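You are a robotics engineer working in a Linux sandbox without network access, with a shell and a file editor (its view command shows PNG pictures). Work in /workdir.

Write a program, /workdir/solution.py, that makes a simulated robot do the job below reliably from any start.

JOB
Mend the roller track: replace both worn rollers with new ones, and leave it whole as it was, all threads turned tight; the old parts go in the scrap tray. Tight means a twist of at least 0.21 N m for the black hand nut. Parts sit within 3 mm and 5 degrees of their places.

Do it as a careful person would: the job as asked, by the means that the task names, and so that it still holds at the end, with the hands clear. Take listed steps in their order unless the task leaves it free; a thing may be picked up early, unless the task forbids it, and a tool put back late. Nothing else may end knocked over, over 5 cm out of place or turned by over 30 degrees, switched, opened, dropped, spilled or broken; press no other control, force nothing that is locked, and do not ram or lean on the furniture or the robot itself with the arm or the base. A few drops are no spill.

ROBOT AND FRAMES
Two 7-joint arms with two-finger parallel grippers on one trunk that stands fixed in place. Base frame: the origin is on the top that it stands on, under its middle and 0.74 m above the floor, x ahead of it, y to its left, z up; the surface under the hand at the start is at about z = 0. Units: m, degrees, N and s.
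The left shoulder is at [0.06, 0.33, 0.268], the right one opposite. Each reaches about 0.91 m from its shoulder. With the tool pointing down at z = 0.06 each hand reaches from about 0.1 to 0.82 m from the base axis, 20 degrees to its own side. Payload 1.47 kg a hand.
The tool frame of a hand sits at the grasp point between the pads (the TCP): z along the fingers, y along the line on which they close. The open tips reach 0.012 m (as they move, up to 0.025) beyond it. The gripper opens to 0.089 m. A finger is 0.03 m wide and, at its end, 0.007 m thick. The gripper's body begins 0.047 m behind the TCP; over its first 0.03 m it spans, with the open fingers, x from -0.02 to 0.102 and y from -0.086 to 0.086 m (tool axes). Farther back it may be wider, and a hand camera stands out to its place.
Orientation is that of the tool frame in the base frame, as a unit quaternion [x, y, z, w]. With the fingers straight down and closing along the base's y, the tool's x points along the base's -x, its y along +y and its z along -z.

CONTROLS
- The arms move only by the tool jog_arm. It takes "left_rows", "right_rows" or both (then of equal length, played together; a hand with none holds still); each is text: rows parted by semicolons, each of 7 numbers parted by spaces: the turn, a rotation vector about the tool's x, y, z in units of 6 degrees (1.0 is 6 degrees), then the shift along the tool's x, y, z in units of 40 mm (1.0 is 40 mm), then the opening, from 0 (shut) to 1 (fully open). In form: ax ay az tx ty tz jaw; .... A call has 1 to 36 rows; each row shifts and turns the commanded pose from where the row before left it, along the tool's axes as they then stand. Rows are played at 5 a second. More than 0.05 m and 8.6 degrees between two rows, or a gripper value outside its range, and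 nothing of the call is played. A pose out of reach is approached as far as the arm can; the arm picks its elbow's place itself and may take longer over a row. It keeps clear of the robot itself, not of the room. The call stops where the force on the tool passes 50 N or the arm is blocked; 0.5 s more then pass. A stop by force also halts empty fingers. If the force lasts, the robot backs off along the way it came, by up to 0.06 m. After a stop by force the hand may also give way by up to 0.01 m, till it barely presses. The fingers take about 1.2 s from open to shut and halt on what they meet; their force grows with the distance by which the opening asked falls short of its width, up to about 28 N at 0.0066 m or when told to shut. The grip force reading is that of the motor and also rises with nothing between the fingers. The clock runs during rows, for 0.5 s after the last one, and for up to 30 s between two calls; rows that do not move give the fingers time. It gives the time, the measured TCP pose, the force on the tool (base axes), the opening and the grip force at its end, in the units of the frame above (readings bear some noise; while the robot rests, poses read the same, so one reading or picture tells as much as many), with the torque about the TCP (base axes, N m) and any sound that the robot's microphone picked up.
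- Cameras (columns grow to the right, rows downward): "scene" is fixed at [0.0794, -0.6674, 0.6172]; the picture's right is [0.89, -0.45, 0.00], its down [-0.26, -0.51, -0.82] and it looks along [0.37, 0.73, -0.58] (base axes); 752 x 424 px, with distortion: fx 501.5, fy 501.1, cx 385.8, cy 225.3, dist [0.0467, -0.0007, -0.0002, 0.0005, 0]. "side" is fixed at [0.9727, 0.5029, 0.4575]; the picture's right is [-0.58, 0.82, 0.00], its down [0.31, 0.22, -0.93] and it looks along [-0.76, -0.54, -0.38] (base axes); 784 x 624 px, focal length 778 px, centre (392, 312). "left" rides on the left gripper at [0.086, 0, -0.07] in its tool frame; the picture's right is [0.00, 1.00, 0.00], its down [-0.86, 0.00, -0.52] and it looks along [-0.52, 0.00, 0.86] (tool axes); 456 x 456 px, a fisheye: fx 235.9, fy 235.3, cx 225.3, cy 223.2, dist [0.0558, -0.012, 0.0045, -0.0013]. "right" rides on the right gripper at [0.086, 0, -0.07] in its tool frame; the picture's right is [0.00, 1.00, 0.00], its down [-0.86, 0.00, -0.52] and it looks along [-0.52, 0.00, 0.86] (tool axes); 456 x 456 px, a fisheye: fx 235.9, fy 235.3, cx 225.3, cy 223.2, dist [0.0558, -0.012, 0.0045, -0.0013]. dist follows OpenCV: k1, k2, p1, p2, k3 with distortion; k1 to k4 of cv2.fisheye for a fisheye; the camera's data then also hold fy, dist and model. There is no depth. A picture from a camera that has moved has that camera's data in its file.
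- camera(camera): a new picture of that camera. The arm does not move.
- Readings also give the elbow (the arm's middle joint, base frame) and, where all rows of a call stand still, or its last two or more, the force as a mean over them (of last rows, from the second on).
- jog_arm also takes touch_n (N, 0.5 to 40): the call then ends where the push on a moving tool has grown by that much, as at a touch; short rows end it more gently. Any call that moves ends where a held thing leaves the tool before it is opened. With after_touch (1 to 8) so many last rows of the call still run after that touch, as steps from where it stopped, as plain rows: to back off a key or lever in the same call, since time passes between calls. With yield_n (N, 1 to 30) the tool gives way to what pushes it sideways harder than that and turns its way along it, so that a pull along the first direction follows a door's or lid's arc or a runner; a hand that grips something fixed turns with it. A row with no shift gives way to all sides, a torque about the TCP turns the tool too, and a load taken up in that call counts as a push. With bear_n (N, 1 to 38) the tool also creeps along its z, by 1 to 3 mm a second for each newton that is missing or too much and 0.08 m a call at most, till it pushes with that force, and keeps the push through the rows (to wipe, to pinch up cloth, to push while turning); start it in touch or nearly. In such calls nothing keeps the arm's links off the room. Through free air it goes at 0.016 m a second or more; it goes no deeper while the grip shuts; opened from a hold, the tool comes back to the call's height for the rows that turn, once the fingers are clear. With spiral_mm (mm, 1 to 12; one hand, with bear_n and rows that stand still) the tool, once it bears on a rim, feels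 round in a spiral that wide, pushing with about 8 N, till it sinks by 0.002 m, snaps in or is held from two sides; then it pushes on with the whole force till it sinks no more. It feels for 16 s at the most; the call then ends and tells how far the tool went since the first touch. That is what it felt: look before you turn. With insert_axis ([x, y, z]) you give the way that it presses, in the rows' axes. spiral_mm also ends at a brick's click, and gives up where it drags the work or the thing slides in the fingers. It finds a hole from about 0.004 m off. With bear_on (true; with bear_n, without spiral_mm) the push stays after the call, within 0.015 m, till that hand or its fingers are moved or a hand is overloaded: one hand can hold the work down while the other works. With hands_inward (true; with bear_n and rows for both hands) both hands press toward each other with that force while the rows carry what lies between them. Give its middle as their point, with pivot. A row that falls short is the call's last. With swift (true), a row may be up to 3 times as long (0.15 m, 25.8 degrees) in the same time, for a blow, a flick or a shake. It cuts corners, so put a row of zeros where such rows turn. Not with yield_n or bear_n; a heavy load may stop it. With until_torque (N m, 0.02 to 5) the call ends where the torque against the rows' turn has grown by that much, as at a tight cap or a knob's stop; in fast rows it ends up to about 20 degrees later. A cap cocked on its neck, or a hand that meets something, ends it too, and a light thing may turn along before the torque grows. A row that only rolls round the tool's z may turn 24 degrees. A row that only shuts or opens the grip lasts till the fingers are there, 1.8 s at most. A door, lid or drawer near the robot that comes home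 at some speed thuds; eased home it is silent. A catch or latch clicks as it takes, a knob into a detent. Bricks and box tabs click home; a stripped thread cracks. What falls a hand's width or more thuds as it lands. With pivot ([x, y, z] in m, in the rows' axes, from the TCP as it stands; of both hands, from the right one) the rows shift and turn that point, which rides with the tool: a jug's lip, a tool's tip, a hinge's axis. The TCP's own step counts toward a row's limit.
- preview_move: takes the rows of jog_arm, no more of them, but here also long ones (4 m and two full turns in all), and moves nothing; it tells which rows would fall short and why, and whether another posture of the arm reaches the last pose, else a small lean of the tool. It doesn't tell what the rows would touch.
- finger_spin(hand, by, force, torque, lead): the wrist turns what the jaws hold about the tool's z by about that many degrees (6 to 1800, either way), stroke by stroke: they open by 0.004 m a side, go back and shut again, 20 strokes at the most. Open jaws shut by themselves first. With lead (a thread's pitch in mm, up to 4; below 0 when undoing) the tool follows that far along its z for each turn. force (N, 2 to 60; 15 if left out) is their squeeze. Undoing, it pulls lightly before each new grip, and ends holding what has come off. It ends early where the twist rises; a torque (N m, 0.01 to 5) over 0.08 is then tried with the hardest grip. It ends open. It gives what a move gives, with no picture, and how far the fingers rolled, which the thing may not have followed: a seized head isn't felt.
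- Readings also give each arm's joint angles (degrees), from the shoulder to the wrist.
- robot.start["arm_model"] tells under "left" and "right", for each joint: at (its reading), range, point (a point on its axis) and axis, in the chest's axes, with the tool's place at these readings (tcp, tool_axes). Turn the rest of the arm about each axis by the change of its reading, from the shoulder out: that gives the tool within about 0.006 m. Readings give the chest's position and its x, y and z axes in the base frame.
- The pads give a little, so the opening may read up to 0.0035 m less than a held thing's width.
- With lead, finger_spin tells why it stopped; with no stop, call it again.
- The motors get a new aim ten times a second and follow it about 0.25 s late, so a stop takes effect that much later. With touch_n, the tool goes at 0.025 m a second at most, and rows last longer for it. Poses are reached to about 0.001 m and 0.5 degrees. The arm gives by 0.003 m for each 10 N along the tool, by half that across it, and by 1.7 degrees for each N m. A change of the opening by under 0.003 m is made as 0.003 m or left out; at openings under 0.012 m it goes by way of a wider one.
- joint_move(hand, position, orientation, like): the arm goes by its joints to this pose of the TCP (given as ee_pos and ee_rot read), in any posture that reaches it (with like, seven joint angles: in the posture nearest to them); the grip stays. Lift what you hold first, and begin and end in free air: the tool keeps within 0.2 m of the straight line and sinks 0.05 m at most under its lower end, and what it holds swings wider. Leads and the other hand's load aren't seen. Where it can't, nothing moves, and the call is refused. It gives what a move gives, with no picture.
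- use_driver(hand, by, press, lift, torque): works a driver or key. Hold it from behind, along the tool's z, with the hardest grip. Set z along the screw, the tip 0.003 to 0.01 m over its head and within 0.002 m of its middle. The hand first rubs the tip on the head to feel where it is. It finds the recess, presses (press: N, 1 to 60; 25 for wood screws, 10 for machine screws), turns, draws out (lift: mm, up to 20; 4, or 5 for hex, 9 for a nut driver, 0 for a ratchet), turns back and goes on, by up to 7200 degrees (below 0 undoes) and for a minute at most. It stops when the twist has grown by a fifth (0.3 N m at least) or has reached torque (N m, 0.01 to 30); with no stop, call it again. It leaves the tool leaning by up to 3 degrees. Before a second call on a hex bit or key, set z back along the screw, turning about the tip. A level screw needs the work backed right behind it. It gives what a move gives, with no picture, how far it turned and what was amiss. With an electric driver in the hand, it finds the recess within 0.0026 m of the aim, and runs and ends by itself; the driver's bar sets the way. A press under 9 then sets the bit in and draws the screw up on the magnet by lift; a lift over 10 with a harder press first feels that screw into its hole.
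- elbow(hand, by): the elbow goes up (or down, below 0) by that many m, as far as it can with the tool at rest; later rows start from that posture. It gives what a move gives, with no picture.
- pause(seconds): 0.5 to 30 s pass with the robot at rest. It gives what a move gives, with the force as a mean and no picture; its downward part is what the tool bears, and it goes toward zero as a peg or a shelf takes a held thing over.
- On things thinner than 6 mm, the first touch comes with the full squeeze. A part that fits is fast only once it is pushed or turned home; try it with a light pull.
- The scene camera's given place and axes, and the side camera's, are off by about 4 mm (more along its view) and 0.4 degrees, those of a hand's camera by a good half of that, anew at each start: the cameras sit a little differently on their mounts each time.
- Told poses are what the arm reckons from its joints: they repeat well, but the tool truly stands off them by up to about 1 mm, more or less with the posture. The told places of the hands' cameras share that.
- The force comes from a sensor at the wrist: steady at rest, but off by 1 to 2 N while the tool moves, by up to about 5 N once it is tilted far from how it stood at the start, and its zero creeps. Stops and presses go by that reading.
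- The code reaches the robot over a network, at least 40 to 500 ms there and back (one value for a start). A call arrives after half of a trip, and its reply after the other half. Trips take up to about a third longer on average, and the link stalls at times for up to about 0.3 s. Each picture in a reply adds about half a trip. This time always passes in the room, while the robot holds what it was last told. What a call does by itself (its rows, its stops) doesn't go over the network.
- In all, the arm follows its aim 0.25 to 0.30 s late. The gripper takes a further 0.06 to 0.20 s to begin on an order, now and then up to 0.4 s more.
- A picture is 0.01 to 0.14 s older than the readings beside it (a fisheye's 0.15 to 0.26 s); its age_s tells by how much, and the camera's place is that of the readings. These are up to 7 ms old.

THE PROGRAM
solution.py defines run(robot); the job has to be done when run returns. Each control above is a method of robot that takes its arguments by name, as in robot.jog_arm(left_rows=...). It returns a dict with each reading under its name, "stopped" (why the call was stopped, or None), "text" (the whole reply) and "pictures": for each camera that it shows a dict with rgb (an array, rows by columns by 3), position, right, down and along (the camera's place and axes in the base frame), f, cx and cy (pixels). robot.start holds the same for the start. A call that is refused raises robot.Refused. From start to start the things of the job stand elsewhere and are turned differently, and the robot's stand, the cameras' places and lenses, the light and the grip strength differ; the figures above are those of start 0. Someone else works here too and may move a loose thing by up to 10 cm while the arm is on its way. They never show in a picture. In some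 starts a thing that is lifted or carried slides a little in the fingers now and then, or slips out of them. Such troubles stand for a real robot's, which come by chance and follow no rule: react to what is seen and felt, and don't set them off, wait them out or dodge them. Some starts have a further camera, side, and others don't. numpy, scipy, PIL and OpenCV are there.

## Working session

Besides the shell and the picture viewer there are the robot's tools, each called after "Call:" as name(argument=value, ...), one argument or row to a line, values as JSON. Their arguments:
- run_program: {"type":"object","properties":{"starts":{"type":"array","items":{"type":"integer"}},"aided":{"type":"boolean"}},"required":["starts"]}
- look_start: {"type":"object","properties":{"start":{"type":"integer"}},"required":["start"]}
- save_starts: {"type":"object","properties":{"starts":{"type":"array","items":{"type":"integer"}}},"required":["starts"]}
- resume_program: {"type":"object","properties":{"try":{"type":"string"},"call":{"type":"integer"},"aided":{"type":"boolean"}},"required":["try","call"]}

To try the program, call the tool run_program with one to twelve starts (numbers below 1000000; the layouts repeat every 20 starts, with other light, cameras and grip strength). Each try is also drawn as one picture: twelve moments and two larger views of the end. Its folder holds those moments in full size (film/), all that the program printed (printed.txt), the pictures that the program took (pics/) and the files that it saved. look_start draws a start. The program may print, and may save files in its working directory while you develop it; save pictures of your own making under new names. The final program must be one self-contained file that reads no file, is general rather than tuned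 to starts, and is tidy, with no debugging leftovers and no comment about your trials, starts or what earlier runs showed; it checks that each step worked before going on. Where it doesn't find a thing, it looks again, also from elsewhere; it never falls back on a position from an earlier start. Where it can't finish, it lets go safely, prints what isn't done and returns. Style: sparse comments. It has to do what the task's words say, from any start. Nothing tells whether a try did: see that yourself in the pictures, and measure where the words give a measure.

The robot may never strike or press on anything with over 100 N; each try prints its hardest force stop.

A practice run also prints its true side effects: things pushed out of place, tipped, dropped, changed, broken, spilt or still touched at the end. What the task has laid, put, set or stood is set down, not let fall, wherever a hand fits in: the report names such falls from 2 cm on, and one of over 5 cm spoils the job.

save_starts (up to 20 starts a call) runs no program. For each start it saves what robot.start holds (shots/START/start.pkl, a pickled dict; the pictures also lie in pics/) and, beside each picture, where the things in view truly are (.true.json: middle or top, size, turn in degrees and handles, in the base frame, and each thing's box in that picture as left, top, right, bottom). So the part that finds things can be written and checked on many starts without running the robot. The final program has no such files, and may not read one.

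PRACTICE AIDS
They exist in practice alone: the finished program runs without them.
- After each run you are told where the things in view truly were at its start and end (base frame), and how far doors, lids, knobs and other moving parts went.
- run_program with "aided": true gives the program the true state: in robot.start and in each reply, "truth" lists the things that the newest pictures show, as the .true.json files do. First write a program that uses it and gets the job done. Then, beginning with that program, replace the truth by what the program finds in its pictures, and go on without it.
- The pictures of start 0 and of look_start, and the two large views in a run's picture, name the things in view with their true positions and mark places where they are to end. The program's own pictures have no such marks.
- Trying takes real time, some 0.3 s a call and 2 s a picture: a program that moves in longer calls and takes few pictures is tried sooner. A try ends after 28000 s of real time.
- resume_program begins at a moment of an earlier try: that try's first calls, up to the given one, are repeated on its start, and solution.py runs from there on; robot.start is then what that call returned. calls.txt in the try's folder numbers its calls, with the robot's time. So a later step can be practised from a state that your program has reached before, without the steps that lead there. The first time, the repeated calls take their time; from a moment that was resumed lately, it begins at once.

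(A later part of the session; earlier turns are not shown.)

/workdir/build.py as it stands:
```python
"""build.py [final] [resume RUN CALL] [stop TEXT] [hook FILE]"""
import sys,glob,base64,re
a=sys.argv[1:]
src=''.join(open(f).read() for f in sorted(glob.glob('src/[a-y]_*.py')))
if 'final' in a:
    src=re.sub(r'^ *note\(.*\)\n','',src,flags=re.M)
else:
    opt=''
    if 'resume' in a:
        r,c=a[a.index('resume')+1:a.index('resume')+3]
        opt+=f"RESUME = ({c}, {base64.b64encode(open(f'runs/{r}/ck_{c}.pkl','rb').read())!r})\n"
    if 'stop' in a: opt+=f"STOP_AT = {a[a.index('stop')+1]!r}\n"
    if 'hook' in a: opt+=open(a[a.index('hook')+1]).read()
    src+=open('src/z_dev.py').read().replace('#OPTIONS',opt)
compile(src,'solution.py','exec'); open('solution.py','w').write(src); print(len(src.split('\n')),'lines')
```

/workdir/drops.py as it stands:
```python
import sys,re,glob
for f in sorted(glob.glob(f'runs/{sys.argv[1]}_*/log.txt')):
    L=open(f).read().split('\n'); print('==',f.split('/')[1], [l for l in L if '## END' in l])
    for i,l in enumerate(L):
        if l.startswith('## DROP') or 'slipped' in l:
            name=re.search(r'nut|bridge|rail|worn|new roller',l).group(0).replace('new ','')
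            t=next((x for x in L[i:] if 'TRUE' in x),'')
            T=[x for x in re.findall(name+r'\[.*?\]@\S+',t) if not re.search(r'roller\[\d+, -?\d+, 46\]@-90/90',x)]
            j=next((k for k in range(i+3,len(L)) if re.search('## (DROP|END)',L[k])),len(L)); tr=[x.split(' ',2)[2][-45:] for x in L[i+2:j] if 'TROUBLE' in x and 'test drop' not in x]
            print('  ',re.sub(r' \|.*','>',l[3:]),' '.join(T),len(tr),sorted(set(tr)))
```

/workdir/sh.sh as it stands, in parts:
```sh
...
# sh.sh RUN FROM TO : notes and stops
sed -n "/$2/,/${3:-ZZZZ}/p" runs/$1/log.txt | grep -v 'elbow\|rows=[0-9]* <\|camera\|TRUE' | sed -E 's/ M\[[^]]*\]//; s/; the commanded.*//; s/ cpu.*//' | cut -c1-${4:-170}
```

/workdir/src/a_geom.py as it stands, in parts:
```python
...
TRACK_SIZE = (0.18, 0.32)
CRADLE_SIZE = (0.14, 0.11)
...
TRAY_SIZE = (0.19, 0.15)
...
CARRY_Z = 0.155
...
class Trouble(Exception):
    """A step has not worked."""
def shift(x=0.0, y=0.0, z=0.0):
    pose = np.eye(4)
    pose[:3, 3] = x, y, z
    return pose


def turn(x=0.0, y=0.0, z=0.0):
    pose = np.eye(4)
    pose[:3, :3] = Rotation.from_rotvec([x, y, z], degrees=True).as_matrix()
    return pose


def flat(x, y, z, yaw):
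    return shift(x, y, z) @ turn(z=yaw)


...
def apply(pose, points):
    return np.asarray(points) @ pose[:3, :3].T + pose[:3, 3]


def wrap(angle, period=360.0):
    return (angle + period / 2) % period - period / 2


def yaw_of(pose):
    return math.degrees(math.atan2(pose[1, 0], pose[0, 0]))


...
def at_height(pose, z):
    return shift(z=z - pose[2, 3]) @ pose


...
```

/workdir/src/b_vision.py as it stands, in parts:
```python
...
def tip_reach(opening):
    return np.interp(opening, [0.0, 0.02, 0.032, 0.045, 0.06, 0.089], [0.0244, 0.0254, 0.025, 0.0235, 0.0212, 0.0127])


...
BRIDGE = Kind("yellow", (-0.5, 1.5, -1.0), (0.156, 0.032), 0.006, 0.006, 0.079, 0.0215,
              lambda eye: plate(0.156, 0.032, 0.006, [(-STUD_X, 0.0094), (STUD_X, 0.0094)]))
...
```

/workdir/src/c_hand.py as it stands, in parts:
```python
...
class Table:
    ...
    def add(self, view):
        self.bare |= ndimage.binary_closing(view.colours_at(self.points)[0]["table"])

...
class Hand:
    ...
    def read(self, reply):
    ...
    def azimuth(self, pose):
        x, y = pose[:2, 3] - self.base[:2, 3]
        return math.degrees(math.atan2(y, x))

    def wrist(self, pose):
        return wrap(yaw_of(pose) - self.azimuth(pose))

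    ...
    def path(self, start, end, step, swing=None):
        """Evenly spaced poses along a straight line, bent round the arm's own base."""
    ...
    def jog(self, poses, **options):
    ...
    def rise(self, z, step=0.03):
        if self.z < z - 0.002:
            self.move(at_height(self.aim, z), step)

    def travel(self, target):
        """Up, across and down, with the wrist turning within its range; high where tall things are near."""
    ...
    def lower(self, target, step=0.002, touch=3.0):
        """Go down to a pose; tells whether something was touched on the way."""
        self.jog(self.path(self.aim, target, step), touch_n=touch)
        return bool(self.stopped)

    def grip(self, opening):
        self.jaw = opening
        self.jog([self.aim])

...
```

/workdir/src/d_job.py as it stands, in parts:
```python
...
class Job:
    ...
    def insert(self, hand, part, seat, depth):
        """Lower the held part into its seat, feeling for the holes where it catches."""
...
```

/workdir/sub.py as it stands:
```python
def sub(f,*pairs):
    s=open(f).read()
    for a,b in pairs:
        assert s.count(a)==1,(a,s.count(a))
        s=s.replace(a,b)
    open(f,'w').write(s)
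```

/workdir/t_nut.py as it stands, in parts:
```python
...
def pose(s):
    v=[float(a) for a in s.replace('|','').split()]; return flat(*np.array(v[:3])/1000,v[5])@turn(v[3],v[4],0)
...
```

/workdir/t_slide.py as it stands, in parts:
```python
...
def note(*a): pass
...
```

```bash
cd /workdir && cp -r src old/src_ctx6a && cp solution.py old/solution_024.py && grep -n "def close_on" -A 24 src/d_job.py && grep -n "def drop_off" -B1 -A8 src/d_job.py && cat sub.py && grep STEP runs/023_start40/log.txt
```

```text
268:    def close_on(self, hand, part, grasp):
269-        kind = part.kind
270-        hand.jaw = kind.size[1] + (0.009 if part.blocked else 0.018)
271-        hand.travel(shift(z=0.035) @ grasp)
272-        if hand.lower(grasp, 0.005, 4.0):
273-            if hand.z > grasp[2, 3] + 0.005:
274-                part.blocked += 1
275-                if kind.round:
276-                    part.pose = flat(*part.pose[:3, 3], hand.azimuth(grasp) + wrap(hand.wrist(grasp) + 50, 180))
277-                raise Trouble(f"something is in the way of the fingers at the {part.name}")
278-            hand.rise(hand.z + 0.0025)
279-        hand.grip(0.0)
280-        if abs(hand.width - kind.size[1]) > 0.003:
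281-            raise Trouble(f"the fingers missed the {part.name}")
282-        held = as_six(inv(hand.pose) @ part.pose)
283-        part.grip = shift(held[0], 0, held[2])
284-        if kind in (*RAILS, BRIDGE) and refine([hand.look()], kind, hand.pose @ part.grip, kind.lying)[1] < 0.68:
285-            raise Trouble(f"the {part.name} is not where it was gripped")
286-
287-    def unscrew(self, hand, nut):
288-        if nut.pose[2, 3] > NUT.seat_z + 0.005:
289-            hand.spin(360, lead=THREAD_PITCH_MM, torque=0.08)
290-        for _ in range(5):
291-            hand.spin(-1800, lead=-THREAD_PITCH_MM, torque=0.8)
292-            if hand.jaw == 0 or hand.stopped:
350-
351:    def drop_off(self, hand, part):
352-        """Lower the held part onto whatever is under it."""
353-        hand.lower(at_height(hand.aim, 0.015), 0.003)
354-        part.astray = True
355-        self.let_go(hand, part, flat(*(hand.pose @ part.grip)[:3, 3], yaw_of(hand.pose)))
356-
357-    def tip_over(self, hand, part):
358-        """Take a part that lies wrong to a roomy spot and give it a quarter turn toward upright."""
359-        if part.kind in NUTS:
def sub(f,*pairs):
    s=open(f).read()
    for a,b in pairs:
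        assert s.count(a)==1,(a,s.count(a))
        s=s.replace(a,b)
    open(f,'w').write(s)
## STEP find the track, the tray and the new rollers at call 0 cpu 0.703
## STEP take off the near nut at call 31 cpu 15.911
## STEP take off the far nut at call 50 cpu 16.432
## STEP take off the bridge at call 71 cpu 16.941
## STEP take off the near rail at call 92 cpu 17.365
## STEP take off the far rail at call 113 cpu 17.784
## STEP find the worn rollers at call 134 cpu 18.196
## STEP scrap the first worn roller at call 139 cpu 18.275
## STEP scrap the second worn roller at call 161 cpu 23.246
## STEP fit the first new roller at call 183 cpu 28.734
## STEP fit the second new roller at call 204 cpu 29.125
## STEP fit the far rail at call 225 cpu 29.488
## STEP fit the near rail at call 249 cpu 29.979
## STEP fit the bridge at call 275 cpu 30.394
## STEP tighten the near nut at call 298 cpu 30.893
## STEP tighten the far nut at call 331 cpu 31.357
## STEP check the finished track at call 360 cpu 31.831
```

```bash
cd /workdir && python3 - <<'E'
from sub import sub
sub('src/d_job.py',
('''                    part.pose = flat(*part.pose[:3, 3], hand.azimuth(grasp) + wrap(hand.wrist(grasp) + 50, 180))
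''','''                    part.pose = flat(*part.pose[:3, 3], hand.azimuth(grasp) + wrap(hand.wrist(grasp) + 50, 180))
                self.draw_out(hand, part)
'''),
('''    def unscrew(self, hand, nut):
''','''    def draw_out(self, hand, part):
        """Draw a part that lies close beside another thing away from it, under the shut fingertips."""
        def gap(side):
            return apply(inv(side), part.pose[:3, 3])[0]

        things = (self.track, TRACK_SIZE), (self.cradle, CRADLE_SIZE), (self.tray, TRAY_SIZE)
        side = min((max((frame @ turn(z=90 * i) @ shift(size[i % 2] / 2) for i in range(4)), key=gap)
                    for frame, size in things), key=gap)
        note('beside', part.name, gap(side), side)
        if not -0.012 < gap(side) < 0.045 or part.pose[2, 3] > 0.03:
            return
        x, y, z = apply(part.pose, (0.035 if part.kind is BRIDGE else 0, 0, 0))
        press = flat(x, y, z + part.kind.bottom + tip_reach(0), yaw_of(side))
        if abs(hand.wrist(press)) > 160:
            press = press @ turn(z=180)
        away = shift(*side[:3, 0] * (0.06 - gap(side)))
        hand.rise(CARRY_Z)
        hand.grip(0.0)
        hand.travel(at_height(press, CARRY_Z))
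        if hand.lower(shift(z=-0.01) @ press, 0.005) and hand.z < press[2, 3] + 0.01:
            hand.jog(hand.path(hand.aim, away @ hand.aim, 0.004), bear_n=6)
            part.pose, part.astray = away @ part.pose, True
        hand.rise(CARRY_Z, 0.015)

    def unscrew(self, hand, nut):
'''))
E
python3 build.py
```

```text
1272 lines
```

Call:
run_program(
  starts=[102],
  aided=true,
)

```text
start 102: the program ran to its end; ended at 1393 s after 375 calls; force stops 0; side effects: none; picture: runs/025_start102/film.png
truly, at the start (base frame, m): orange roller middle [0.43, 0.33, 0.046], turned -90.0 degrees; orange roller middle [0.344, 0.502, 0.025], turned -76.0 degrees; orange roller middle [0.43, 0.226, 0.046], turned -90.0 degrees; orange roller middle [0.359, 0.444, 0.025], turned -76.0 degrees; orange roller middle [0.43, 0.122, 0.046], turned -90.0 degrees; orange roller middle [0.43, 0.07, 0.046], turned -90.0 degrees; white guide rail middle [0.371, 0.2, 0.064], turned -90.0 degrees; white guide rail middle [0.489, 0.2, 0.064], turned -90.0 degrees; yellow sensor bridge middle [0.43, 0.2, 0.089], turned -90.0 degrees; black hand nut middle [0.371, 0.2, 0.094], turned -90.0 degrees; black hand nut middle [0.489, 0.2, 0.094], turned -90.0 degrees; worn roller middle [0.43, 0.278, 0.046], turned -90.0 degrees; worn roller middle [0.43, 0.174, 0.046], turned -90.0 degrees; scrap top [0.402, -0.097, 0.004], turned -56.0 degrees; scrap tray middle [0.402, -0.097, 0.018], turned -56.0 degrees; roller cradle middle [0.351, 0.473, 0.014], turned -76.0 degrees
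truly, at the end (base frame, m): orange roller middle [0.43, 0.33, 0.046], turned -90.0 degrees; orange roller middle [0.431, 0.174, 0.046], turned -90.0 degrees; orange roller middle [0.43, 0.226, 0.046], turned -90.0 degrees; orange roller middle [0.431, 0.278, 0.046], turned -90.0 degrees; orange roller middle [0.43, 0.122, 0.046], turned -90.0 degrees; orange roller middle [0.43, 0.07, 0.046], turned -90.0 degrees; white guide rail middle [0.372, 0.2, 0.064], turned -90.0 degrees; white guide rail middle [0.489, 0.2, 0.064], turned -90.0 degrees; yellow sensor bridge middle [0.43, 0.2, 0.089], turned -91.0 degrees; black hand nut middle [0.371, 0.2, 0.094], turned -123.0 degrees; black hand nut middle [0.489, 0.2, 0.094], turned -122.0 degrees; worn roller middle [0.417, -0.12, 0.018], turned -56.0 degrees; worn roller middle [0.387, -0.074, 0.018], turned -56.0 degrees; scrap top [0.402, -0.097, 0.004], turned -56.0 degrees; roller cradle middle [0.351, 0.473, 0.014], turned -76.0 degrees
The track is mended.
```

```bash
cd /workdir && grep "STEP" runs/025_start102/log.txt | tail -7 && cat > hook_102.py <<'E'
STOP_AT = 'tighten the far'
def hook(job):
    for h in (job.left, job.right):
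        h.read(job.robot.start); h.aim = h.pose; h.stopped = ''
    job.left.jaw = job.left.width
    n = job.nuts[0]; n.pose = flat(0.36, 0.22, 0.009, 0); n.astray = True
E
c=$(grep "STEP tighten the near" runs/025_start102/log.txt | awk '{print $9}'); echo $c; python3 build.py resume 025_start102 $c hook hook_102.py
```

```text
## STEP fit the second new roller at call 203 cpu 25.297
## STEP fit the far rail at call 227 cpu 25.624
## STEP fit the near rail at call 253 cpu 26.064
## STEP fit the bridge at call 276 cpu 26.494
## STEP tighten the near nut at call 308 cpu 29.785
## STEP tighten the far nut at call 338 cpu 30.289
## STEP check the finished track at call 369 cpu 30.816
308
1279 lines
```

Call:
resume_program(
  try="024_start102",
  call=323,
  aided=true,
)

```text
start 102: the program ran to its end; ended at 1418 s after 115 calls; force stops 0; side effects: none; picture: runs/026_start102/film.png
truly, at the start (base frame, m): orange roller middle [0.43, 0.33, 0.046], turned -90.0 degrees; orange roller middle [0.344, 0.502, 0.025], turned -76.0 degrees; orange roller middle [0.43, 0.226, 0.046], turned -90.0 degrees; orange roller middle [0.359, 0.444, 0.025], turned -76.0 degrees; orange roller middle [0.43, 0.122, 0.046], turned -90.0 degrees; orange roller middle [0.43, 0.07, 0.046], turned -90.0 degrees; white guide rail middle [0.371, 0.2, 0.064], turned -90.0 degrees; white guide rail middle [0.489, 0.2, 0.064], turned -90.0 degrees; yellow sensor bridge middle [0.43, 0.2, 0.089], turned -90.0 degrees; black hand nut middle [0.371, 0.2, 0.094], turned -90.0 degrees; black hand nut middle [0.489, 0.2, 0.094], turned -90.0 degrees; worn roller middle [0.43, 0.278, 0.046], turned -90.0 degrees; worn roller middle [0.43, 0.174, 0.046],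 turned -90.0 degrees; scrap top [0.402, -0.097, 0.004], turned -56.0 degrees; scrap tray middle [0.402, -0.097, 0.018], turned -56.0 degrees; roller cradle middle [0.351, 0.473, 0.014], turned -76.0 degrees
truly, at the end (base frame, m): orange roller middle [0.43, 0.33, 0.046], turned -90.0 degrees; orange roller middle [0.43, 0.174, 0.046], turned -90.0 degrees; orange roller middle [0.43, 0.226, 0.046], turned -90.0 degrees; orange roller middle [0.429, 0.278, 0.046], turned -90.0 degrees; orange roller middle [0.43, 0.122, 0.046], turned -90.0 degrees; orange roller middle [0.43, 0.07, 0.046], turned -90.0 degrees; white guide rail middle [0.371, 0.2, 0.064], turned -90.0 degrees; white guide rail middle [0.488, 0.199, 0.064], turned -90.0 degrees; yellow sensor bridge middle [0.431, 0.2, 0.089], turned -90.0 degrees; black hand nut middle [0.371, 0.2, 0.094], turned -140.0 degrees; black hand nut middle [0.304, 0.694, 0.009], turned -82.0 degrees; worn roller middle [0.417, -0.12, 0.018], turned -57.0 degrees; worn roller middle [0.387, -0.073, 0.018], turned -56.0 degrees; scrap top [0.402, -0.097, 0.004], turned -56.0 degrees; roller cradle middle [0.352, 0.473, 0.014], turned -76.0 degrees; leaflet middle [0.688, 0.258, 0.133], turned -80.0 degrees
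While trying to tighten the near nut: something is in the way of the fingers at the near nut
While trying to tighten the near nut: the near nut has slipped out of the fingers
```

```bash
cd /workdir && sed -E 's/^ +TRUE.*(bridge\[[^]]*\]@[^ ]*) /   TRUE /; s/ worn.*//; s/ M\[[^]]*\]//; s/ q\[[^]]*\]//; s/; the commanded.*//' runs/026_start102/log.txt | cut -c1-170 | sed -n 14,120p
```

```text
319 [1020] l jog_ar ft_rows=15,touch_n=4.0 <322.1 267.2 83.1 | 0.2 -0.1 -13.1> F[-0.2, -1.2, -0.3] w0.0501 g0  
321 [1022] l camera  <322.1 267.2 83.3 | 0.2 -0.1 -13.1> F[0.0, -1.1, -0.3] w0.0501 g0  
   TRUE nut[317, 270, 15]@-147/90 nut[304, 694, 9]@-82/0
## locate near nut [0.013 0.032] <322.6 267.2 17.8 | 1.2 0.7 -13.1> <316.9 272.2 16.3 | -0.2 -1.7 -58.9> 0.762
322 [1025] l jog_ar ft_rows=3 <321.9 267.4 155.2 | 0.3 -0.2 -13.1> F[0.2, -1.0, -0.5] w0.0501 g0  
323 [1027] l jog_ar ft_rows=7 <317.0 271.8 154.8 | -0.1 -0.1 -58.8> F[-0.5, -1.1, -0.4] w0.0501 g0  
324 [1031] l jog_ar ft_rows=16,touch_n=4.0 <317.1 271.9 76.7 | -0.2 0.1 -58.9> F[0.1, -1.1, -0.2] w0.0501 g0  
326 [1033] l camera  <317.2 271.9 76.9 | -0.1 0.1 -58.9> F[0.0, -1.0, -0.2] w0.0501 g0  
   TRUE nut[317, 270, 15]@-147/90 nut[304, 694, 9]@-82/0
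## locate near nut [0.013 0.032] <316.9 272.2 16.3 | -0.2 -1.7 -58.9> <315.5 273.2 15.2 | 0.0 3.8 -58.0> 0.798
## boss 67.451 6.792
327 [1036] l jog_ar ft_rows=3 <316.8 272.6 155.2 | 0.0 0.0 -58.9> F[-0.3, -1.3, 0.0] w0.0501 g0  
328 [1042] l jog_ar ft_rows=25 <314.6 272.9 155.2 | 0.1 -0.1 122.4> F[-0.3, -1.3, -0.6] w0.0501 g0  
329 [1043] l jog_ar ft_rows=2 <315.0 273.5 65.6 | 0.3 -0.2 122.1> F[-0.3, -1.2, -1.1] w0.0501 g0  
330 [1045] l jog_ar ft_rows=8,touch_n=4.0 <315.8 273.4 43.6 | -0.2 0.0 122.1> F[-0.7, -1.4, 0.2] w0.0501 g0 stopped in row 7 (left hand): TOUCH
## beside near nut 0.025 <340.4 200.1 -0.0 | 0.0 0.0 -180.0>
331 [1047] l jog_ar ft_rows=4 <315.3 273.6 155.5 | -0.1 0.1 122.2> F[-0.5, -1.0, -0.7] w0.0501 g0  
332 [1049] l jog_ar ft_rows=1 <315.2 273.3 155.5 | -0.1 0.1 122.1> F[-0.3, -1.0, -0.7] w0.0 g23  
333 [1054] l jog_ar ft_rows=17 <315.0 273.7 155.3 | -0.3 -0.1 -0.3> F[-0.1, -1.2, -0.4] w0.0 g23  
334 [1059] l jog_ar ft_rows=23,touch_n=3.0 <315.4 273.9 53.9 | -0.3 -0.1 -0.1> F[-0.5, -1.0, 0.4] w0.0 g22 stopped in row 23 (left hand): TOUCH
335 [1062] l jog_ar ft_rows=9,bear_n=6 <283.2 272.8 53.9 | -0.3 -0.3 -0.1> F[0.7, -0.5, 5.6] w0.0 g21  
336 [1064] l jog_ar ft_rows=7 <280.9 273.0 152.0 | -0.3 0.1 -0.0> F[0.0, -1.2, -0.4] w0.0 g22  
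337 [1065] l jog_ar ft_rows=1 <283.7 273.0 154.0 | -0.3 -0.3 0.0> F[-0.2, -1.4, -0.6] w0.0 g23  
## TROUBLE tighten the near nut something is in the way of the fingers at the near nut
338 [1067] l jog_ar ft_rows=1 <283.7 272.9 153.9 | -0.3 -0.3 0.0> F[-0.1, -1.5, -0.6] w0.012 g0  
## STEP tighten the near nut at call 338 cpu 18.363
339 [1068] l elbow by=0.3 <283.7 272.9 153.9 | -0.3 -0.3 0.0> F[-0.1, -1.3, -0.5] w0.012 g0  
340 [1070] l jog_ar ft_rows=2 <279.2 272.8 220.5 | 0.5 -0.5 -0.0> F[0.1, -1.1, -0.4] w0.0888 g0  
342 [1071] l camera  <279.2 272.9 220.5 | 0.3 -0.5 -0.0> F[0.0, -1.2, -0.3] w0.0888 g0  
   TRUE nut[284, 269, 15]@-146/90 nut[304, 694, 9]@-82/0
## candidate [0.013 0.032] 0.553 <286.3 271.1 20.0 | 0.0 0.0 -14.6> <283.8 270.6 16.5 | 0.3 -4.4 -52.3> 0.714
## candidate [0.013 0.032] 0.589 <284.3 271.1 10.0 | 0.0 0.0 -14.7> <283.4 270.7 13.1 | -0.6 -5.8 -62.0> 0.762
343 [1086] l jog_ar ft_rows=9 <283.1 270.7 155.7 | -0.1 0.1 -62.0> F[0.1, -1.4, -0.5] w0.0495 g0  
344 [1090] l jog_ar ft_rows=17,touch_n=4.0 <282.7 270.8 74.1 | -0.1 0.1 -61.8> F[-0.2, -1.1, -0.3] w0.0495 g0  
346 [1091] l camera  <282.8 270.7 74.4 | -0.1 0.1 -61.8> F[-0.2, -1.1, -0.4] w0.0495 g0  
   TRUE nut[284, 269, 15]@-146/90 nut[304, 694, 9]@-82/0
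## locate near nut [0.013 0.032] <283.4 270.7 13.1 | -0.6 -5.8 -62.0> <283.2 271.5 15.2 | 0.0 0.5 -57.4> 0.750
## boss 77.956 11.799
347 [1094] l jog_ar ft_rows=3 <282.7 270.9 155.7 | 0.3 0.0 -62.2> F[-0.2, -1.2, -0.6] w0.0408 g0  
348 [1100] l jog_ar ft_rows=25 <282.9 270.4 155.9 | 0.2 -0.3 122.6> F[-0.1, -1.1, -0.7] w0.0408 g0  
349 [1102] l jog_ar ft_rows=3 <282.9 270.8 66.3 | -0.0 -0.2 122.5> F[0.4, -1.5, -0.6] w0.0408 g0  
350 [1104] l jog_ar ft_rows=8,touch_n=4.0 <283.0 271.1 30.3 | 0.1 -0.1 122.5> F[0.0, -1.4, -0.3] w0.0408 g0  
351 [1106] l jog_ar ft_rows=1 <282.9 271.0 30.4 | 0.1 -0.1 122.5> F[-0.1, -1.2, -0.1] w0.0297 g28  
352 [1108] l jog_ar ft_rows=7 <282.9 271.2 81.1 | 0.1 -0.1 122.5> F[-0.2, -1.4, -0.9] w0.0297 g28  
353 [1109] l jog_ar ft_rows=3 <282.5 271.2 155.4 | 0.1 -0.1 122.5> F[-0.1, -1.6, -1.0] w0.0297 g28  
354 [1113] l jog_ar ft_rows=16 <385.0 572.7 154.8 | -0.4 0.2 20.6> F[-0.2, -1.7, -0.8] w0.0 g14 stopped in row 15 (left hand): the held thing left the tool
## TROUBLE tighten the near nut the near nut has slipped out of the fingers
355 [1115] l jog_ar ft_rows=1 <385.4 573.1 155.0 | -0.3 0.1 20.7> F[0.0, -1.4, -0.5] w0.012 g0  
## STEP tighten the near nut at call 355 cpu 30.316
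356 [1116] l elbow by=0.3 <385.4 573.1 155.0 | -0.3 0.1 20.7> F[0.1, -1.2, -0.5] w0.012 g0  
357 [1117] l jog_ar ft_rows=2 <384.2 572.2 219.9 | 0.1 -0.2 20.5> F[-0.4, -1.4, -0.9] w0.0651 g0  
359 [1119] l camera  <384.2 572.2 219.9 | 0.2 0.2 20.6> F[0.0, -1.4, -0.7] w0.0888 g0  
   TRUE nut[148, 493, 15]@52/90 nut[304, 694, 9]@-82/0
## candidate [0.013 0.032] 0.530 <161.0 498.7 20.0 | 0.0 0.0 59.1> <153.6 496.4 21.1 | -0.0 0.4 146.6> 1.000
## candidate [0.013 0.032] 0.511 <147.0 496.7 10.0 | 0.0 0.0 62.4> <144.4 493.2 13.2 | -0.0 0.3 147.6> 0.976
360 [1134] l jog_ar ft_rows=17 <153.3 496.3 155.3 | 0.2 -0.2 146.6> F[0.2, -1.3, -0.4] w0.0501 g0  
361 [1138] l jog_ar ft_rows=15,touch_n=4.0 <153.3 496.0 82.0 | 0.1 -0.1 146.6> F[0.6, -1.0, -0.4] w0.0501 g0  
363 [1139] l camera  <153.4 496.0 82.3 | 0.1 -0.2 146.6> F[0.2, -1.2, -0.6] w0.0501 g0  
   TRUE nut[148, 493, 15]@52/90 nut[304, 694, 9]@-82/0
## locate near nut [0.013 0.032] <153.6 496.4 21.1 | -0.0 0.4 146.6> <145.9 493.9 14.6 | 0.1 0.5 140.3> 0.988
364 [1142] l jog_ar ft_rows=2 <145.4 493.2 155.6 | 0.0 0.0 140.4> F[0.4, -1.4, -0.6] w0.0501 g0  
365 [1146] l jog_ar ft_rows=17,touch_n=4.0 <145.4 493.9 76.1 | 0.3 0.1 140.4> F[0.4, -1.3, -0.6] w0.0501 g0  
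367 [1148] l camera  <145.4 493.9 76.2 | 0.2 0.1 140.4> F[0.2, -1.3, -0.6] w0.0501 g0  
   TRUE nut[148, 493, 15]@52/90 nut[304, 694, 9]@-82/0
## locate near nut [0.013 0.032] <145.9 493.9 14.6 | 0.1 0.5 140.3> <146.0 494.0 14.6 | 0.0 0.9 142.5> 1.000
## boss 26.313 28.197
368 [1151] l jog_ar ft_rows=1 <145.8 493.6 66.0 | 0.2 0.1 142.3> F[0.4, -1.3, -0.4] w0.0501 g0  
369 [1153] l jog_ar ft_rows=8,touch_n=4.0 <145.6 494.0 30.4 | 0.3 -0.0 142.3> F[0.4, -1.3, -0.4] w0.0501 g0  
370 [1155] l jog_ar ft_rows=1 <145.7 493.8 30.4 | 0.1 0.0 142.7> F[0.2, -1.5, -0.3] w0.0297 g29  
371 [1157] l jog_ar ft_rows=7 <145.8 494.3 80.7 | -0.1 -0.0 142.6> F[0.3, -1.3, -0.9] w0.0297 g27  
372 [1159] l jog_ar ft_rows=3 <145.2 493.3 155.6 | 0.0 0.0 142.6> F[0.3, -1.6, -0.5] w0.0297 g28  
373 [1161] l jog_ar ft_rows=6 <139.6 695.2 155.0 | 0.3 -0.2 120.3> F[-0.1, -1.8, -1.1] w0.0297 g28  
374 [1162] l jog_ar ft_rows=2 <139.6 695.0 76.7 | -0.3 -0.0 119.9> F[-0.2, -1.3, -0.8] w0.0297 g28  
376 [1164] l camera  <139.9 694.8 76.9 | -0.3 -0.0 119.9> F[0.2, -1.5, -0.8] w0.0297 g28  
   TRUE nut[141, 693, 61]@29/90 nut[304, 694, 9]@-82/0
## in hand near nut <-0.1 0.0 -15.8 | 0.0 0.0 0.0> <-0.0 -0.0 -15.3 | 0.0 -1.0 -0.1> 0.833
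##    level <-0.5 -0.1 -15.8 | 0.0 -0.0 -0.0> 0.833
377 [1167] l jog_ar ft_rows=8,touch_n=3.0 <139.8 695.3 41.7 | -0.3 -0.0 119.9> F[-0.1, -1.3, -0.8] w0.0297 g28  
378 [1170] l jog_ar ft_rows=10,touch_n=3.0 <140.2 695.4 30.4 | -0.3 -0.0 119.9> F[0.0, -1.5, -0.4] w0.0297 g28 stopped in row 9 (left hand): TOUCH
## down near nut <-0.2 -0.4 -0.7 | -0.3 -0.0 -0.1>
379 [1171] l jog_ar ft_rows=1 <140.2 695.4 30.4 | -0.3 -0.0 119.9> F[-0.2, -1.6, -0.7] w0.0417 g0  
380 [1173] l jog_ar ft_rows=2 <139.8 694.8 70.5 | -0.2 -0.1 119.9> F[0.1, -1.4, -0.8] w0.0417 g0  
381 [1174] l jog_ar ft_rows=1 <141.0 694.6 75.7 | 0.4 0.2 120.3> F[-0.2, -1.8, -0.5] w0.0495 g0  
383 [1176] l camera  <141.0 694.6 75.7 | 0.4 0.2 120.3> F[0.0, -1.7, -0.4] w0.0495 g0  
   TRUE nut[142, 694, 15]@30/90 nut[304, 694, 9]@-82/0
## locate near nut [0.013 0.032] <140.0 695.0 15.3 | 0.0 0.0 120.0> <140.2 696.0 15.3 | 0.1 0.0 120.6> 1.000
384 [1178] l jog_ar ft_rows=4 <136.0 703.3 72.7 | 0.0 27.1 120.5> F[0.0, -1.8, -0.6] w0.0495 g0  
385 [1180] l jog_ar ft_rows=7,touch_n=4.0 <135.8 703.5 38.2 | 0.0 27.1 120.5> F[0.3, -1.3, -0.4] w0.0495 g0  
386 [1182] l jog_ar ft_rows=1 <135.7 703.4 38.0 | 0.0 27.1 120.5> F[-0.2, -1.5, -0.4] w0.0297 g28  
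387 [1184] l jog_ar ft_rows=5 <135.6 703.6 78.1 | 0.1 26.8 120.5> F[0.0, -1.6, -1.0] w0.0297 g28  
388 [1187] l jog_ar ft_rows=11 <150.2 678.8 62.7 | 0.1 -53.2 120.8> F[-0.2, -2.1, -0.7] w0.0297 g28  
389 [1191] l jog_ar ft_rows=16,touch_n=3.0 <151.1 678.6 27.3 | 0.1 -53.0 120.8> F[-0.3, -2.3, 0.5] w0.0297 g27 stopped in row 14 (left hand): TOUCH
390 [1192] l jog_ar ft_rows=1 <151.0 678.7 27.3 | 0.1 -53.0 120.8> F[-0.3, -1.7, -0.2] w0.0417 g0  
391 [1194] l jog_ar ft_rows=2 <166.6 650.9 51.0 | 0.1 -53.0 120.8> F[-0.4, -1.5, -0.7] w0.0417 g0  
392 [1195] l jog_ar ft_rows=4 <167.4 650.7 154.8 | 0.6 -52.9 120.1> F[-0.2, -1.4, -0.4] w0.0888 g0  
393 [1198] l jog_ar ft_rows=8 <140.1 695.8 219.9 | -0.2 0.1 120.4> F[-0.1, -1.4, -0.5] w0.0888 g0  
395 [1199] l camera  <140.3 696.8 220.2 | -0.2 0.0 120.5> F[-0.2, -1.6, -0.5] w0.0888 g0  
   TRUE nut[142, 694, 9]@-36/0 nut[304, 694, 9]@-82/0
## candidate [0.032 0.032] 0.503 <236.4 714.5 90.0 | 0.0 0.0 65.4> <274.6 705.4 48.3 | 4.3 0.5 65.4> 0.714
## candidate [0.032 0.032] 0.863 <140.4 696.5 10.0 | 0.0 0.0 77.6> <141.4 694.9 9.9 | -0.3 -0.3 77.6> 1.000
396 [1208] l jog_ar ft_rows=6 <141.7 695.1 155.1 | 0.0 0.0 77.7> F[-0.1, -1.5, -0.6] w0.0501 g0  
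397 [1212] l jog_ar ft_rows=17,touch_n=4.0 <141.2 695.7 75.0 | 0.0 -0.2 77.8> F[-0.2, -1.8, -0.2] w0.0501 g0  
399 [1213] l camera  <141.2 695.6 75.2 | 0.0 -0.2 77.8> F[0.0, -1.7, -0.2] w0.0501 g0  
   TRUE nut[142, 694, 9]@-36/0 nut[304, 694, 9]@-82/0
## locate near nut [0.032 0.032] <141.4 694.9 9.9 | -0.3 -0.3 77.6> <141.7 694.5 9.2 | 0.5 -0.2 77.6> 1.000
## boss 38.625 38.793
400 [1216] l jog_ar ft_rows=1 <142.2 694.5 64.3 | 0.0 0.0 77.7> F[-0.2, -1.8, -0.5] w0.0501 g0  
```

```bash
cd /workdir && cat > hook_wall.py <<'E'
import random
def hook(job):
    rng = random.Random(str(job.robot.start['left_ee_pos']) + 'SEED')
    done = set(); insert = Job.insert
    def my_insert(s, hand, part, seat, depth):
        if part.name in done: return insert(s, hand, part, seat, depth)
        done.add(part.name)
        side = rng.choice((-1, 1))
        place = s.track @ flat(side * (0.09 + part.kind.size[1] / 2 + rng.uniform(0.0, 0.012)), rng.uniform(-0.08, 0.08), 0.1, -90)
        hand.travel(place @ inv(part.grip))
        hand.lower(at_height(hand.aim, 0.03), 0.004)
        hand.rise(hand.z + 0.004)
        hand.load = None
        note('DROP', part.name, hand.pose)
        hand.grip(part.kind.size[1] + 0.006)
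        part.pose, part.astray = flat(*hand.pose[:2, 3], part.pose[2, 3], yaw_of(hand.pose)), True
        raise Trouble('test drop')
    Job.insert = my_insert
E
python3 build.py resume 023_start40 183 hook hook_wall.py
```

```text
1291 lines
```

Call:
resume_program(
  try="023_start40",
  call=183,
  aided=true,
)

```text
start 40: the program ran to its end; ended at 1837 s after 400 calls; force stops 0; side effects: none; picture: runs/027_start40/film.png
truly, at the start (base frame, m): orange roller middle [0.33, 0.18, 0.046], turned -90.0 degrees; orange roller middle [0.437, 0.354, 0.025], turned -120.0 degrees; orange roller middle [0.33, 0.076, 0.046], turned -90.0 degrees; orange roller middle [0.407, 0.302, 0.025], turned -120.0 degrees; orange roller middle [0.33, -0.028, 0.046], turned -90.0 degrees; orange roller middle [0.33, -0.08, 0.046], turned -90.0 degrees; white guide rail middle [0.271, 0.05, 0.064], turned -90.0 degrees; white guide rail middle [0.389, 0.05, 0.064], turned -90.0 degrees; yellow sensor bridge middle [0.33, 0.05, 0.089], turned -90.0 degrees; black hand nut middle [0.271, 0.05, 0.094], turned -90.0 degrees; black hand nut middle [0.389, 0.05, 0.094], turned -90.0 degrees; worn roller middle [0.33, 0.128, 0.046], turned -90.0 degrees; worn roller middle [0.33, 0.024, 0.046], turned -90.0 degrees; scrap top [0.247, -0.226, 0.004], turned -85.0 degrees; roller cradle middle [0.422, 0.328, 0.014], turned -120.0 degrees; leaflet middle [0.614, -0.054, 0.133], turned -88.0 degrees
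truly, at the end (base frame, m): orange roller middle [0.33, 0.18, 0.046], turned -90.0 degrees; orange roller middle [0.33, 0.024, 0.046], turned -90.0 degrees; orange roller middle [0.33, 0.076, 0.046], turned -90.0 degrees; orange roller middle [0.33, 0.128, 0.046], turned -90.0 degrees; orange roller middle [0.33, -0.028, 0.046], turned -90.0 degrees; orange roller middle [0.33, -0.08, 0.046], turned -90.0 degrees; white guide rail middle [0.271, 0.049, 0.064], turned -90.0 degrees; white guide rail middle [0.388, 0.05, 0.064], turned -90.0 degrees; yellow sensor bridge middle [0.33, 0.05, 0.089], turned -90.0 degrees; black hand nut middle [0.271, 0.05, 0.094], turned 173.0 degrees; black hand nut middle [0.389, 0.05, 0.094], turned 179.0 degrees; worn roller middle [0.245, -0.198, 0.018], turned -84.0 degrees; worn roller middle [0.25, -0.254, 0.018], turned -85.0 degrees; scrap top [0.247, -0.226, 0.004], turned -85.0 degrees
While trying to fit the first new roller: test drop
While trying to fit the second new roller: test drop
While trying to fit the second new roller: something is in the way of the fingers at the second new roller
While trying to fit the far rail: test drop
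While trying to fit the near rail: test drop
While trying to fit the bridge: test drop
While trying to fit the bridge: something is in the way of the fingers at the bridge
While trying to tighten the near nut: test drop
While trying to tighten the far nut: test drop
While trying to tighten the far nut: something is in the way of the fingers at the far nut
The track is mended.
```

```bash
cd /workdir && python3 drops.py 027 | cut -c1-260; grep -A14 "## beside" runs/027_start40/log.txt | sed -E 's/roller\[[0-9]+, -?[0-9]+, 46\]@-90\/90 //g; s/ worn.*//; s/ M\[[^]]*\]//; s/ q\[[^]]*\]//; s/; the commanded.*//' | grep -E "beside|bear|TRUE|touch" | cut -c1-230
```

```text
== 027_start40 ['## END []']
   DROP first new roller <217.0 7.4 35.0> roller[217, 6, 14]@180/90 roller[407, 302, 25]@-120/90 0 []
   DROP second new roller <221.9 -1.2 34.2> roller[223, -2, 14]@180/90 1 ['e way of the fingers at the second new roller']
   DROP far rail <437.2 -30.3 33.7> rail[531, 440, 9]@-70/0 rail[438, -30, 9]@-90/0 0 []
   DROP near rail <225.2 -2.8 50.2> rail[225, -3, 27]@-90/7 rail[389, 49, 64]@-90/0 0 []
   DROP bridge <442.9 19.6 44.0> bridge[445, 19, 16]@-179/0 1 ['ng is in the way of the fingers at the bridge']
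   DROP near nut <434.9 74.5 73.0> nut[452, 72, 9]@173/0 nut[336, 440, 9]@-101/0 0 []
   DROP far nut <443.0 26.4 64.2> nut[271, 50, 94]@173/0 nut[436, 23, 9]@179/0 1 ['g is in the way of the fingers at the far nut']
## beside second new roller 0.017 <238.5 49.5 0.0 | 0.0 0.0 180.0>
255 [856] l jog_ar ft_rows=23,touch_n=3.0 <221.2 -2.2 51.0 | 0.0 -0.3 180.0> F[-0.6, 0.1, 1.4] w0.0 g21 stopped in row 23 (left hand): TOUCH
256 [859] l jog_ar ft_rows=11,bear_n=6 <178.3 -2.3 47.8 | 0.0 -0.3 180.0> F[-0.8, -0.4, 0.3] w0.0 g21  
   TRUE roller[203, -4, 14]@180/90 rail[531, 440, 9]@-70/0 rail[322, 560, 9]@-40/0 bridge[545, 637, 16]@-170/0 nut[426, 620, 9]@-102/0 nut[336, 440, 9]@-101/0
## beside bridge 0.026 <418.5 49.5 0.0 | 0.0 0.0 -0.0>
405 [1154] l jog_ar ft_rows=27,touch_n=3.0 <444.5 -16.3 34.8 | 0.0 0.0 0.2> F[-0.5, 0.0, 0.9] w0.0 g19 stopped in row 27 (left hand): TOUCH
406 [1156] l jog_ar ft_rows=9,bear_n=6 <477.9 -17.8 34.5 | -0.2 -0.2 0.2> F[-4.4, -0.5, 7.0] w0.0 g22  
## beside far nut 0.017 <418.5 49.5 0.0 | 0.0 0.0 -0.0>
534 [1576] l jog_ar ft_rows=25,touch_n=3.0 <435.0 23.8 41.0 | -0.1 0.2 -0.0> F[-0.5, -0.6, 0.2] w0.0 g22 stopped in row 25 (left hand): TOUCH
535 [1579] l jog_ar ft_rows=11,bear_n=6 <477.6 22.8 40.7 | -0.2 0.2 -0.0> F[-2.7, -0.1, 6.0] w0.0 g23  
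```

```bash
cd /workdir && python3 build.py hook hook_wall.py
```

```text
1290 lines
```

Call:
run_program(
  starts=[61,62,65,72],
  aided=true,
)

```text
start 61: the program ran to its end; ended at 1741 s after 580 calls; force stops 0; side effects: none; picture: runs/028_start61/film.png
truly, at the start (base frame, m): orange roller middle [0.43, 0.13, 0.046], turned -90.0 degrees; orange roller middle [0.506, 0.257, 0.025], turned -100.0 degrees; orange roller middle [0.43, 0.026, 0.046], turned -90.0 degrees; orange roller middle [0.495, 0.198, 0.025], turned -100.0 degrees; orange roller middle [0.43, -0.078, 0.046], turned -90.0 degrees; orange roller middle [0.43, -0.13, 0.046], turned -90.0 degrees; white guide rail middle [0.371, 0.0, 0.064], turned -90.0 degrees; white guide rail middle [0.489, 0.0, 0.064], turned -90.0 degrees; yellow sensor bridge middle [0.43, 0.0, 0.089], turned -90.0 degrees; black hand nut middle [0.371, 0.0, 0.094], turned -90.0 degrees; black hand nut middle [0.489, 0.0, 0.094], turned -90.0 degrees; worn roller middle [0.43, 0.078, 0.046], turned -90.0 degrees; worn roller middle [0.43, -0.026, 0.046], turned -90.0 degrees; scrap top [0.38, -0.324, 0.004], turned -120.0 degrees; roller cradle middle [0.501, 0.228, 0.014], turned -100.0 degrees; scrap tray middle [0.38, -0.324, 0.018], turned -120.0 degrees
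truly, at the end (base frame, m): orange roller middle [0.43, 0.13, 0.046], turned -90.0 degrees; orange roller middle [0.429, -0.026, 0.046], turned -90.0 degrees; orange roller middle [0.43, 0.026, 0.046], turned -90.0 degrees; orange roller middle [0.429, 0.077, 0.046], turned -90.0 degrees; orange roller middle [0.43, -0.078, 0.046], turned -90.0 degrees; orange roller middle [0.43, -0.13, 0.046], turned -90.0 degrees; white guide rail middle [0.371, -0.001, 0.064], turned -90.0 degrees; white guide rail middle [0.488, 0.0, 0.064], turned -90.0 degrees; yellow sensor bridge middle [0.429, 0.0, 0.089], turned -89.0 degrees; black hand nut middle [0.371, 0.0, 0.094], turned 179.0 degrees; black hand nut middle [0.489, 0.0, 0.094], turned -143.0 degrees; worn roller middle [0.399, -0.302, 0.018], turned -120.0 degrees; worn roller middle [0.371, -0.349, 0.018], turned -120.0 degrees; scrap top [0.38, -0.324, 0.004], turned -120.0 degrees
While trying to fit the first new roller: test drop
While trying to fit the second new roller: test drop
While trying to fit the far rail: test drop
While trying to fit the near rail: test drop
While trying to fit the near rail: something is in the way of the fingers at the near rail
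While trying to fit the bridge: test drop
While trying to fit the bridge: something is in the way of the fingers at the bridge
While trying to tighten the near nut: test drop
While trying to tighten the far nut: test drop
While trying to tighten the far nut: something is in the way of the fingers at the far nut
The track is mended.

start 62: the program ran to its end; ended at 1069 s after 388 calls; force stops 2, the hardest at 50 N; side effects: none; picture: runs/028_start62/film.png
truly, at the start (base frame, m): orange roller middle [0.43, 0.33, 0.046], turned -90.0 degrees; orange roller middle [0.344, 0.502, 0.025], turned -76.0 degrees; orange roller middle [0.43, 0.226, 0.046], turned -90.0 degrees; orange roller middle [0.359, 0.444, 0.025], turned -76.0 degrees; orange roller middle [0.43, 0.122, 0.046], turned -90.0 degrees; orange roller middle [0.43, 0.07, 0.046], turned -90.0 degrees; white guide rail middle [0.371, 0.2, 0.064], turned -90.0 degrees; white guide rail middle [0.489, 0.2, 0.064], turned -90.0 degrees; yellow sensor bridge middle [0.43, 0.2, 0.089], turned -90.0 degrees; black hand nut middle [0.371, 0.2, 0.094], turned -90.0 degrees; black hand nut middle [0.489, 0.2, 0.094], turned -90.0 degrees; worn roller middle [0.43, 0.278, 0.046], turned -90.0 degrees; worn roller middle [0.43, 0.174, 0.046], turned -90.0 degrees; scrap top [0.402, -0.097, 0.004], turned -56.0 degrees; roller cradle middle [0.351, 0.473, 0.014], turned -76.0 degrees; scrap tray middle [0.402, -0.097, 0.018], turned -56.0 degrees
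truly, at the end (base frame, m): orange roller middle [0.43, 0.33, 0.046], turned -90.0 degrees; orange roller middle [0.43, 0.174, 0.046], turned -90.0 degrees; orange roller middle [0.43, 0.226, 0.046], turned -90.0 degrees; orange roller middle [0.429, 0.278, 0.046], turned 90.0 degrees; orange roller middle [0.43, 0.122, 0.046], turned -90.0 degrees; orange roller middle [0.43, 0.07, 0.046], turned -90.0 degrees; white guide rail middle [0.411, 0.649, 0.009], turned -60.0 degrees; white guide rail middle [0.529, 0.2, 0.009], turned -90.0 degrees; yellow sensor bridge middle [0.546, 0.619, 0.016], turned 10.0 degrees; black hand nut middle [0.11, 0.649, 0.009], turned -92.0 degrees; black hand nut middle [0.305, 0.695, 0.009], turned -80.0 degrees; worn roller middle [0.417, -0.119, 0.018], turned -56.0 degrees; worn roller middle [0.386, -0.072, 0.018], turned -56.0 degrees; scrap top [0.402, -0.097, 0.004], turned -56.0 degrees; leaflet middle [0.688, 0.258, 0.133], turned -80.0 degrees; scrap tray middle [0.402, -0.097, 0.018], turned -56.0 degrees
While trying to fit the first new roller: test drop
While trying to fit the first new roller: something is in the way of the fingers at the first new roller
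While trying to fit the second new roller: test drop
While trying to fit the second new roller: something is in the way of the fingers at the second new roller
While trying to fit the far rail: test drop
While trying to fit the far rail: the left arm does not reach [0.53 0.2  0.06]
While trying to fit the far rail: the left arm does not reach [0.53 0.2  0.06]
While trying to fit the far rail: the left arm does not reach [0.53 0.2  0.06]
While trying to fit the far rail: the left arm does not reach [0.53 0.2  0.06]
While trying to fit the far rail: the left arm does not reach [0.53 0.2  0.06]
Not done: fit the far rail; fit the near rail; fit the bridge; tighten the near nut; tighten the far nut; check the finished track

start 65: the program ran to its end; ended at 1757 s after 569 calls; force stops 1, the hardest at 50 N; side effects: none; picture: runs/028_start65/film.png
truly, at the start (base frame, m): orange roller middle [0.38, 0.28, 0.046], turned -90.0 degrees; orange roller middle [0.386, 0.488, 0.025], turned -109.0 degrees; orange roller middle [0.38, 0.176, 0.046], turned -90.0 degrees; orange roller middle [0.366, 0.431, 0.025], turned -109.0 degrees; orange roller middle [0.38, 0.072, 0.046], turned -90.0 degrees; orange roller middle [0.38, 0.02, 0.046], turned -90.0 degrees; white guide rail middle [0.321, 0.15, 0.064], turned -90.0 degrees; white guide rail middle [0.439, 0.15, 0.064], turned -90.0 degrees; yellow sensor bridge middle [0.38, 0.15, 0.089], turned -90.0 degrees; black hand nut middle [0.321, 0.15, 0.094], turned -90.0 degrees; black hand nut middle [0.439, 0.15, 0.094], turned -90.0 degrees; worn roller middle [0.38, 0.228, 0.046], turned -90.0 degrees; worn roller middle [0.38, 0.124, 0.046], turned -90.0 degrees; scrap top [0.326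, -0.155, 0.004], turned -80.0 degrees; leaflet middle [0.657, 0.179, 0.133], turned -98.0 degrees; scrap tray middle [0.326, -0.155, 0.018], turned -80.0 degrees
truly, at the end (base frame, m): orange roller middle [0.38, 0.28, 0.046], turned -90.0 degrees; orange roller middle [0.38, 0.124, 0.046], turned -90.0 degrees; orange roller middle [0.38, 0.176, 0.046], turned -90.0 degrees; orange roller middle [0.38, 0.228, 0.046], turned -90.0 degrees; orange roller middle [0.38, 0.072, 0.046], turned -90.0 degrees; orange roller middle [0.38, 0.02, 0.046], turned -90.0 degrees; white guide rail middle [0.321, 0.149, 0.064], turned -90.0 degrees; white guide rail middle [0.438, 0.15, 0.064], turned -90.0 degrees; yellow sensor bridge middle [0.381, 0.15, 0.089], turned -90.0 degrees; black hand nut middle [0.321, 0.15, 0.094], turned -11.0 degrees; black hand nut middle [0.439, 0.15, 0.094], turned 159.0 degrees; worn roller middle [0.331, -0.181, 0.018], turned -80.0 degrees; worn roller middle [0.321, -0.127, 0.018], turned -80.0 degrees; scrap top [0.326, -0.155, 0.004], turned -80.0 degrees; roller cradle middle [0.376, 0.46, 0.014], turned -109.0 degrees
While trying to fit the first new roller: test drop
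While trying to fit the first new roller: something is in the way of the fingers at the first new roller
While trying to fit the second new roller: test drop
While trying to fit the far rail: test drop
While trying to fit the near rail: test drop
While trying to fit the near rail: something is in the way of the fingers at the near rail
While trying to fit the bridge: test drop
While trying to fit the bridge: something is in the way of the fingers at the bridge
While trying to tighten the near nut: test drop
While trying to tighten the far nut: test drop
The track is mended.

start 72: the program ran to its end; ended at 869 s after 262 calls; force stops 1, the hardest at 50 N; side effects: none; picture: runs/028_start72/film.png
truly, at the start (base frame, m): orange roller middle [0.28, 0.23, 0.046], turned -90.0 degrees; orange roller middle [0.219, 0.429, 0.025], turned -71.0 degrees; orange roller middle [0.28, 0.126, 0.046], turned -90.0 degrees; orange roller middle [0.239, 0.373, 0.025], turned -71.0 degrees; orange roller middle [0.28, 0.022, 0.046], turned -90.0 degrees; orange roller middle [0.28, -0.03, 0.046], turned -90.0 degrees; white guide rail middle [0.221, 0.1, 0.064], turned -90.0 degrees; white guide rail middle [0.339, 0.1, 0.064], turned -90.0 degrees; yellow sensor bridge middle [0.28, 0.1, 0.089], turned -90.0 degrees; black hand nut middle [0.221, 0.1, 0.094], turned -90.0 degrees; black hand nut middle [0.339, 0.1, 0.094], turned -90.0 degrees; worn roller middle [0.28, 0.178, 0.046], turned -90.0 degrees; worn roller middle [0.28, 0.074, 0.046], turned -90.0 degrees; scrap top [0.21, -0.178, 0.004], turned -110.0 degrees; leaflet middle [0.487, 0.175, 0.133], turned -88.0 degrees; roller cradle middle [0.229, 0.401, 0.014], turned -71.0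 degrees
truly, at the end (base frame, m): orange roller middle [0.28, 0.23, 0.046], turned -90.0 degrees; orange roller middle [0.384, 0.098, 0.014], turned -177.0 degrees; orange roller middle [0.28, 0.126, 0.046], turned -90.0 degrees; orange roller middle [0.239, 0.373, 0.025], turned -71.0 degrees; orange roller middle [0.28, 0.022, 0.046], turned -90.0 degrees; orange roller middle [0.28, -0.03, 0.046], turned -90.0 degrees; white guide rail middle [0.29, 0.575, 0.009], turned -30.0 degrees; white guide rail middle [0.44, 0.604, 0.009], turned -50.0 degrees; yellow sensor bridge middle [0.274, 0.666, 0.016], turned -100.0 degrees; black hand nut middle [0.11, 0.65, 0.009], turned -91.0 degrees; black hand nut middle [0.41, -0.19, 0.009], turned -171.0 degrees; worn roller middle [0.201, -0.204, 0.018], turned -109.0 degrees; worn roller middle [0.22, -0.151, 0.018], turned -110.0 degrees; scrap top [0.21, -0.178, 0.004], turned -110.0 degrees; leaflet middle [0.491, 0.175, 0.133], turned -87.0 degrees; scrap tray middle [0.21, -0.178, 0.018], turned -110.0 degrees
While trying to fit the first new roller: test drop
While trying to fit the first new roller: the left arm was stopped: stopped in row 1 (left hand): the force on the tool passed its limit at 50 N (the readings are from after the stop); the commanded pose is now the measured one
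While trying to fit the first new roller: the left arm does not reach [0.38 0.1  0.06]
While trying to fit the first new roller: the left arm does not reach [0.38 0.1  0.06]
While trying to fit the first new roller: the left arm does not reach [0.38 0.1  0.06]
While trying to fit the first new roller: the left arm does not reach [0.38 0.1  0.06]
Not done: fit the first new roller; fit the second new roller; fit the far rail; fit the near rail; fit the bridge; tighten the near nut; tighten the far nut; check the finished track
```

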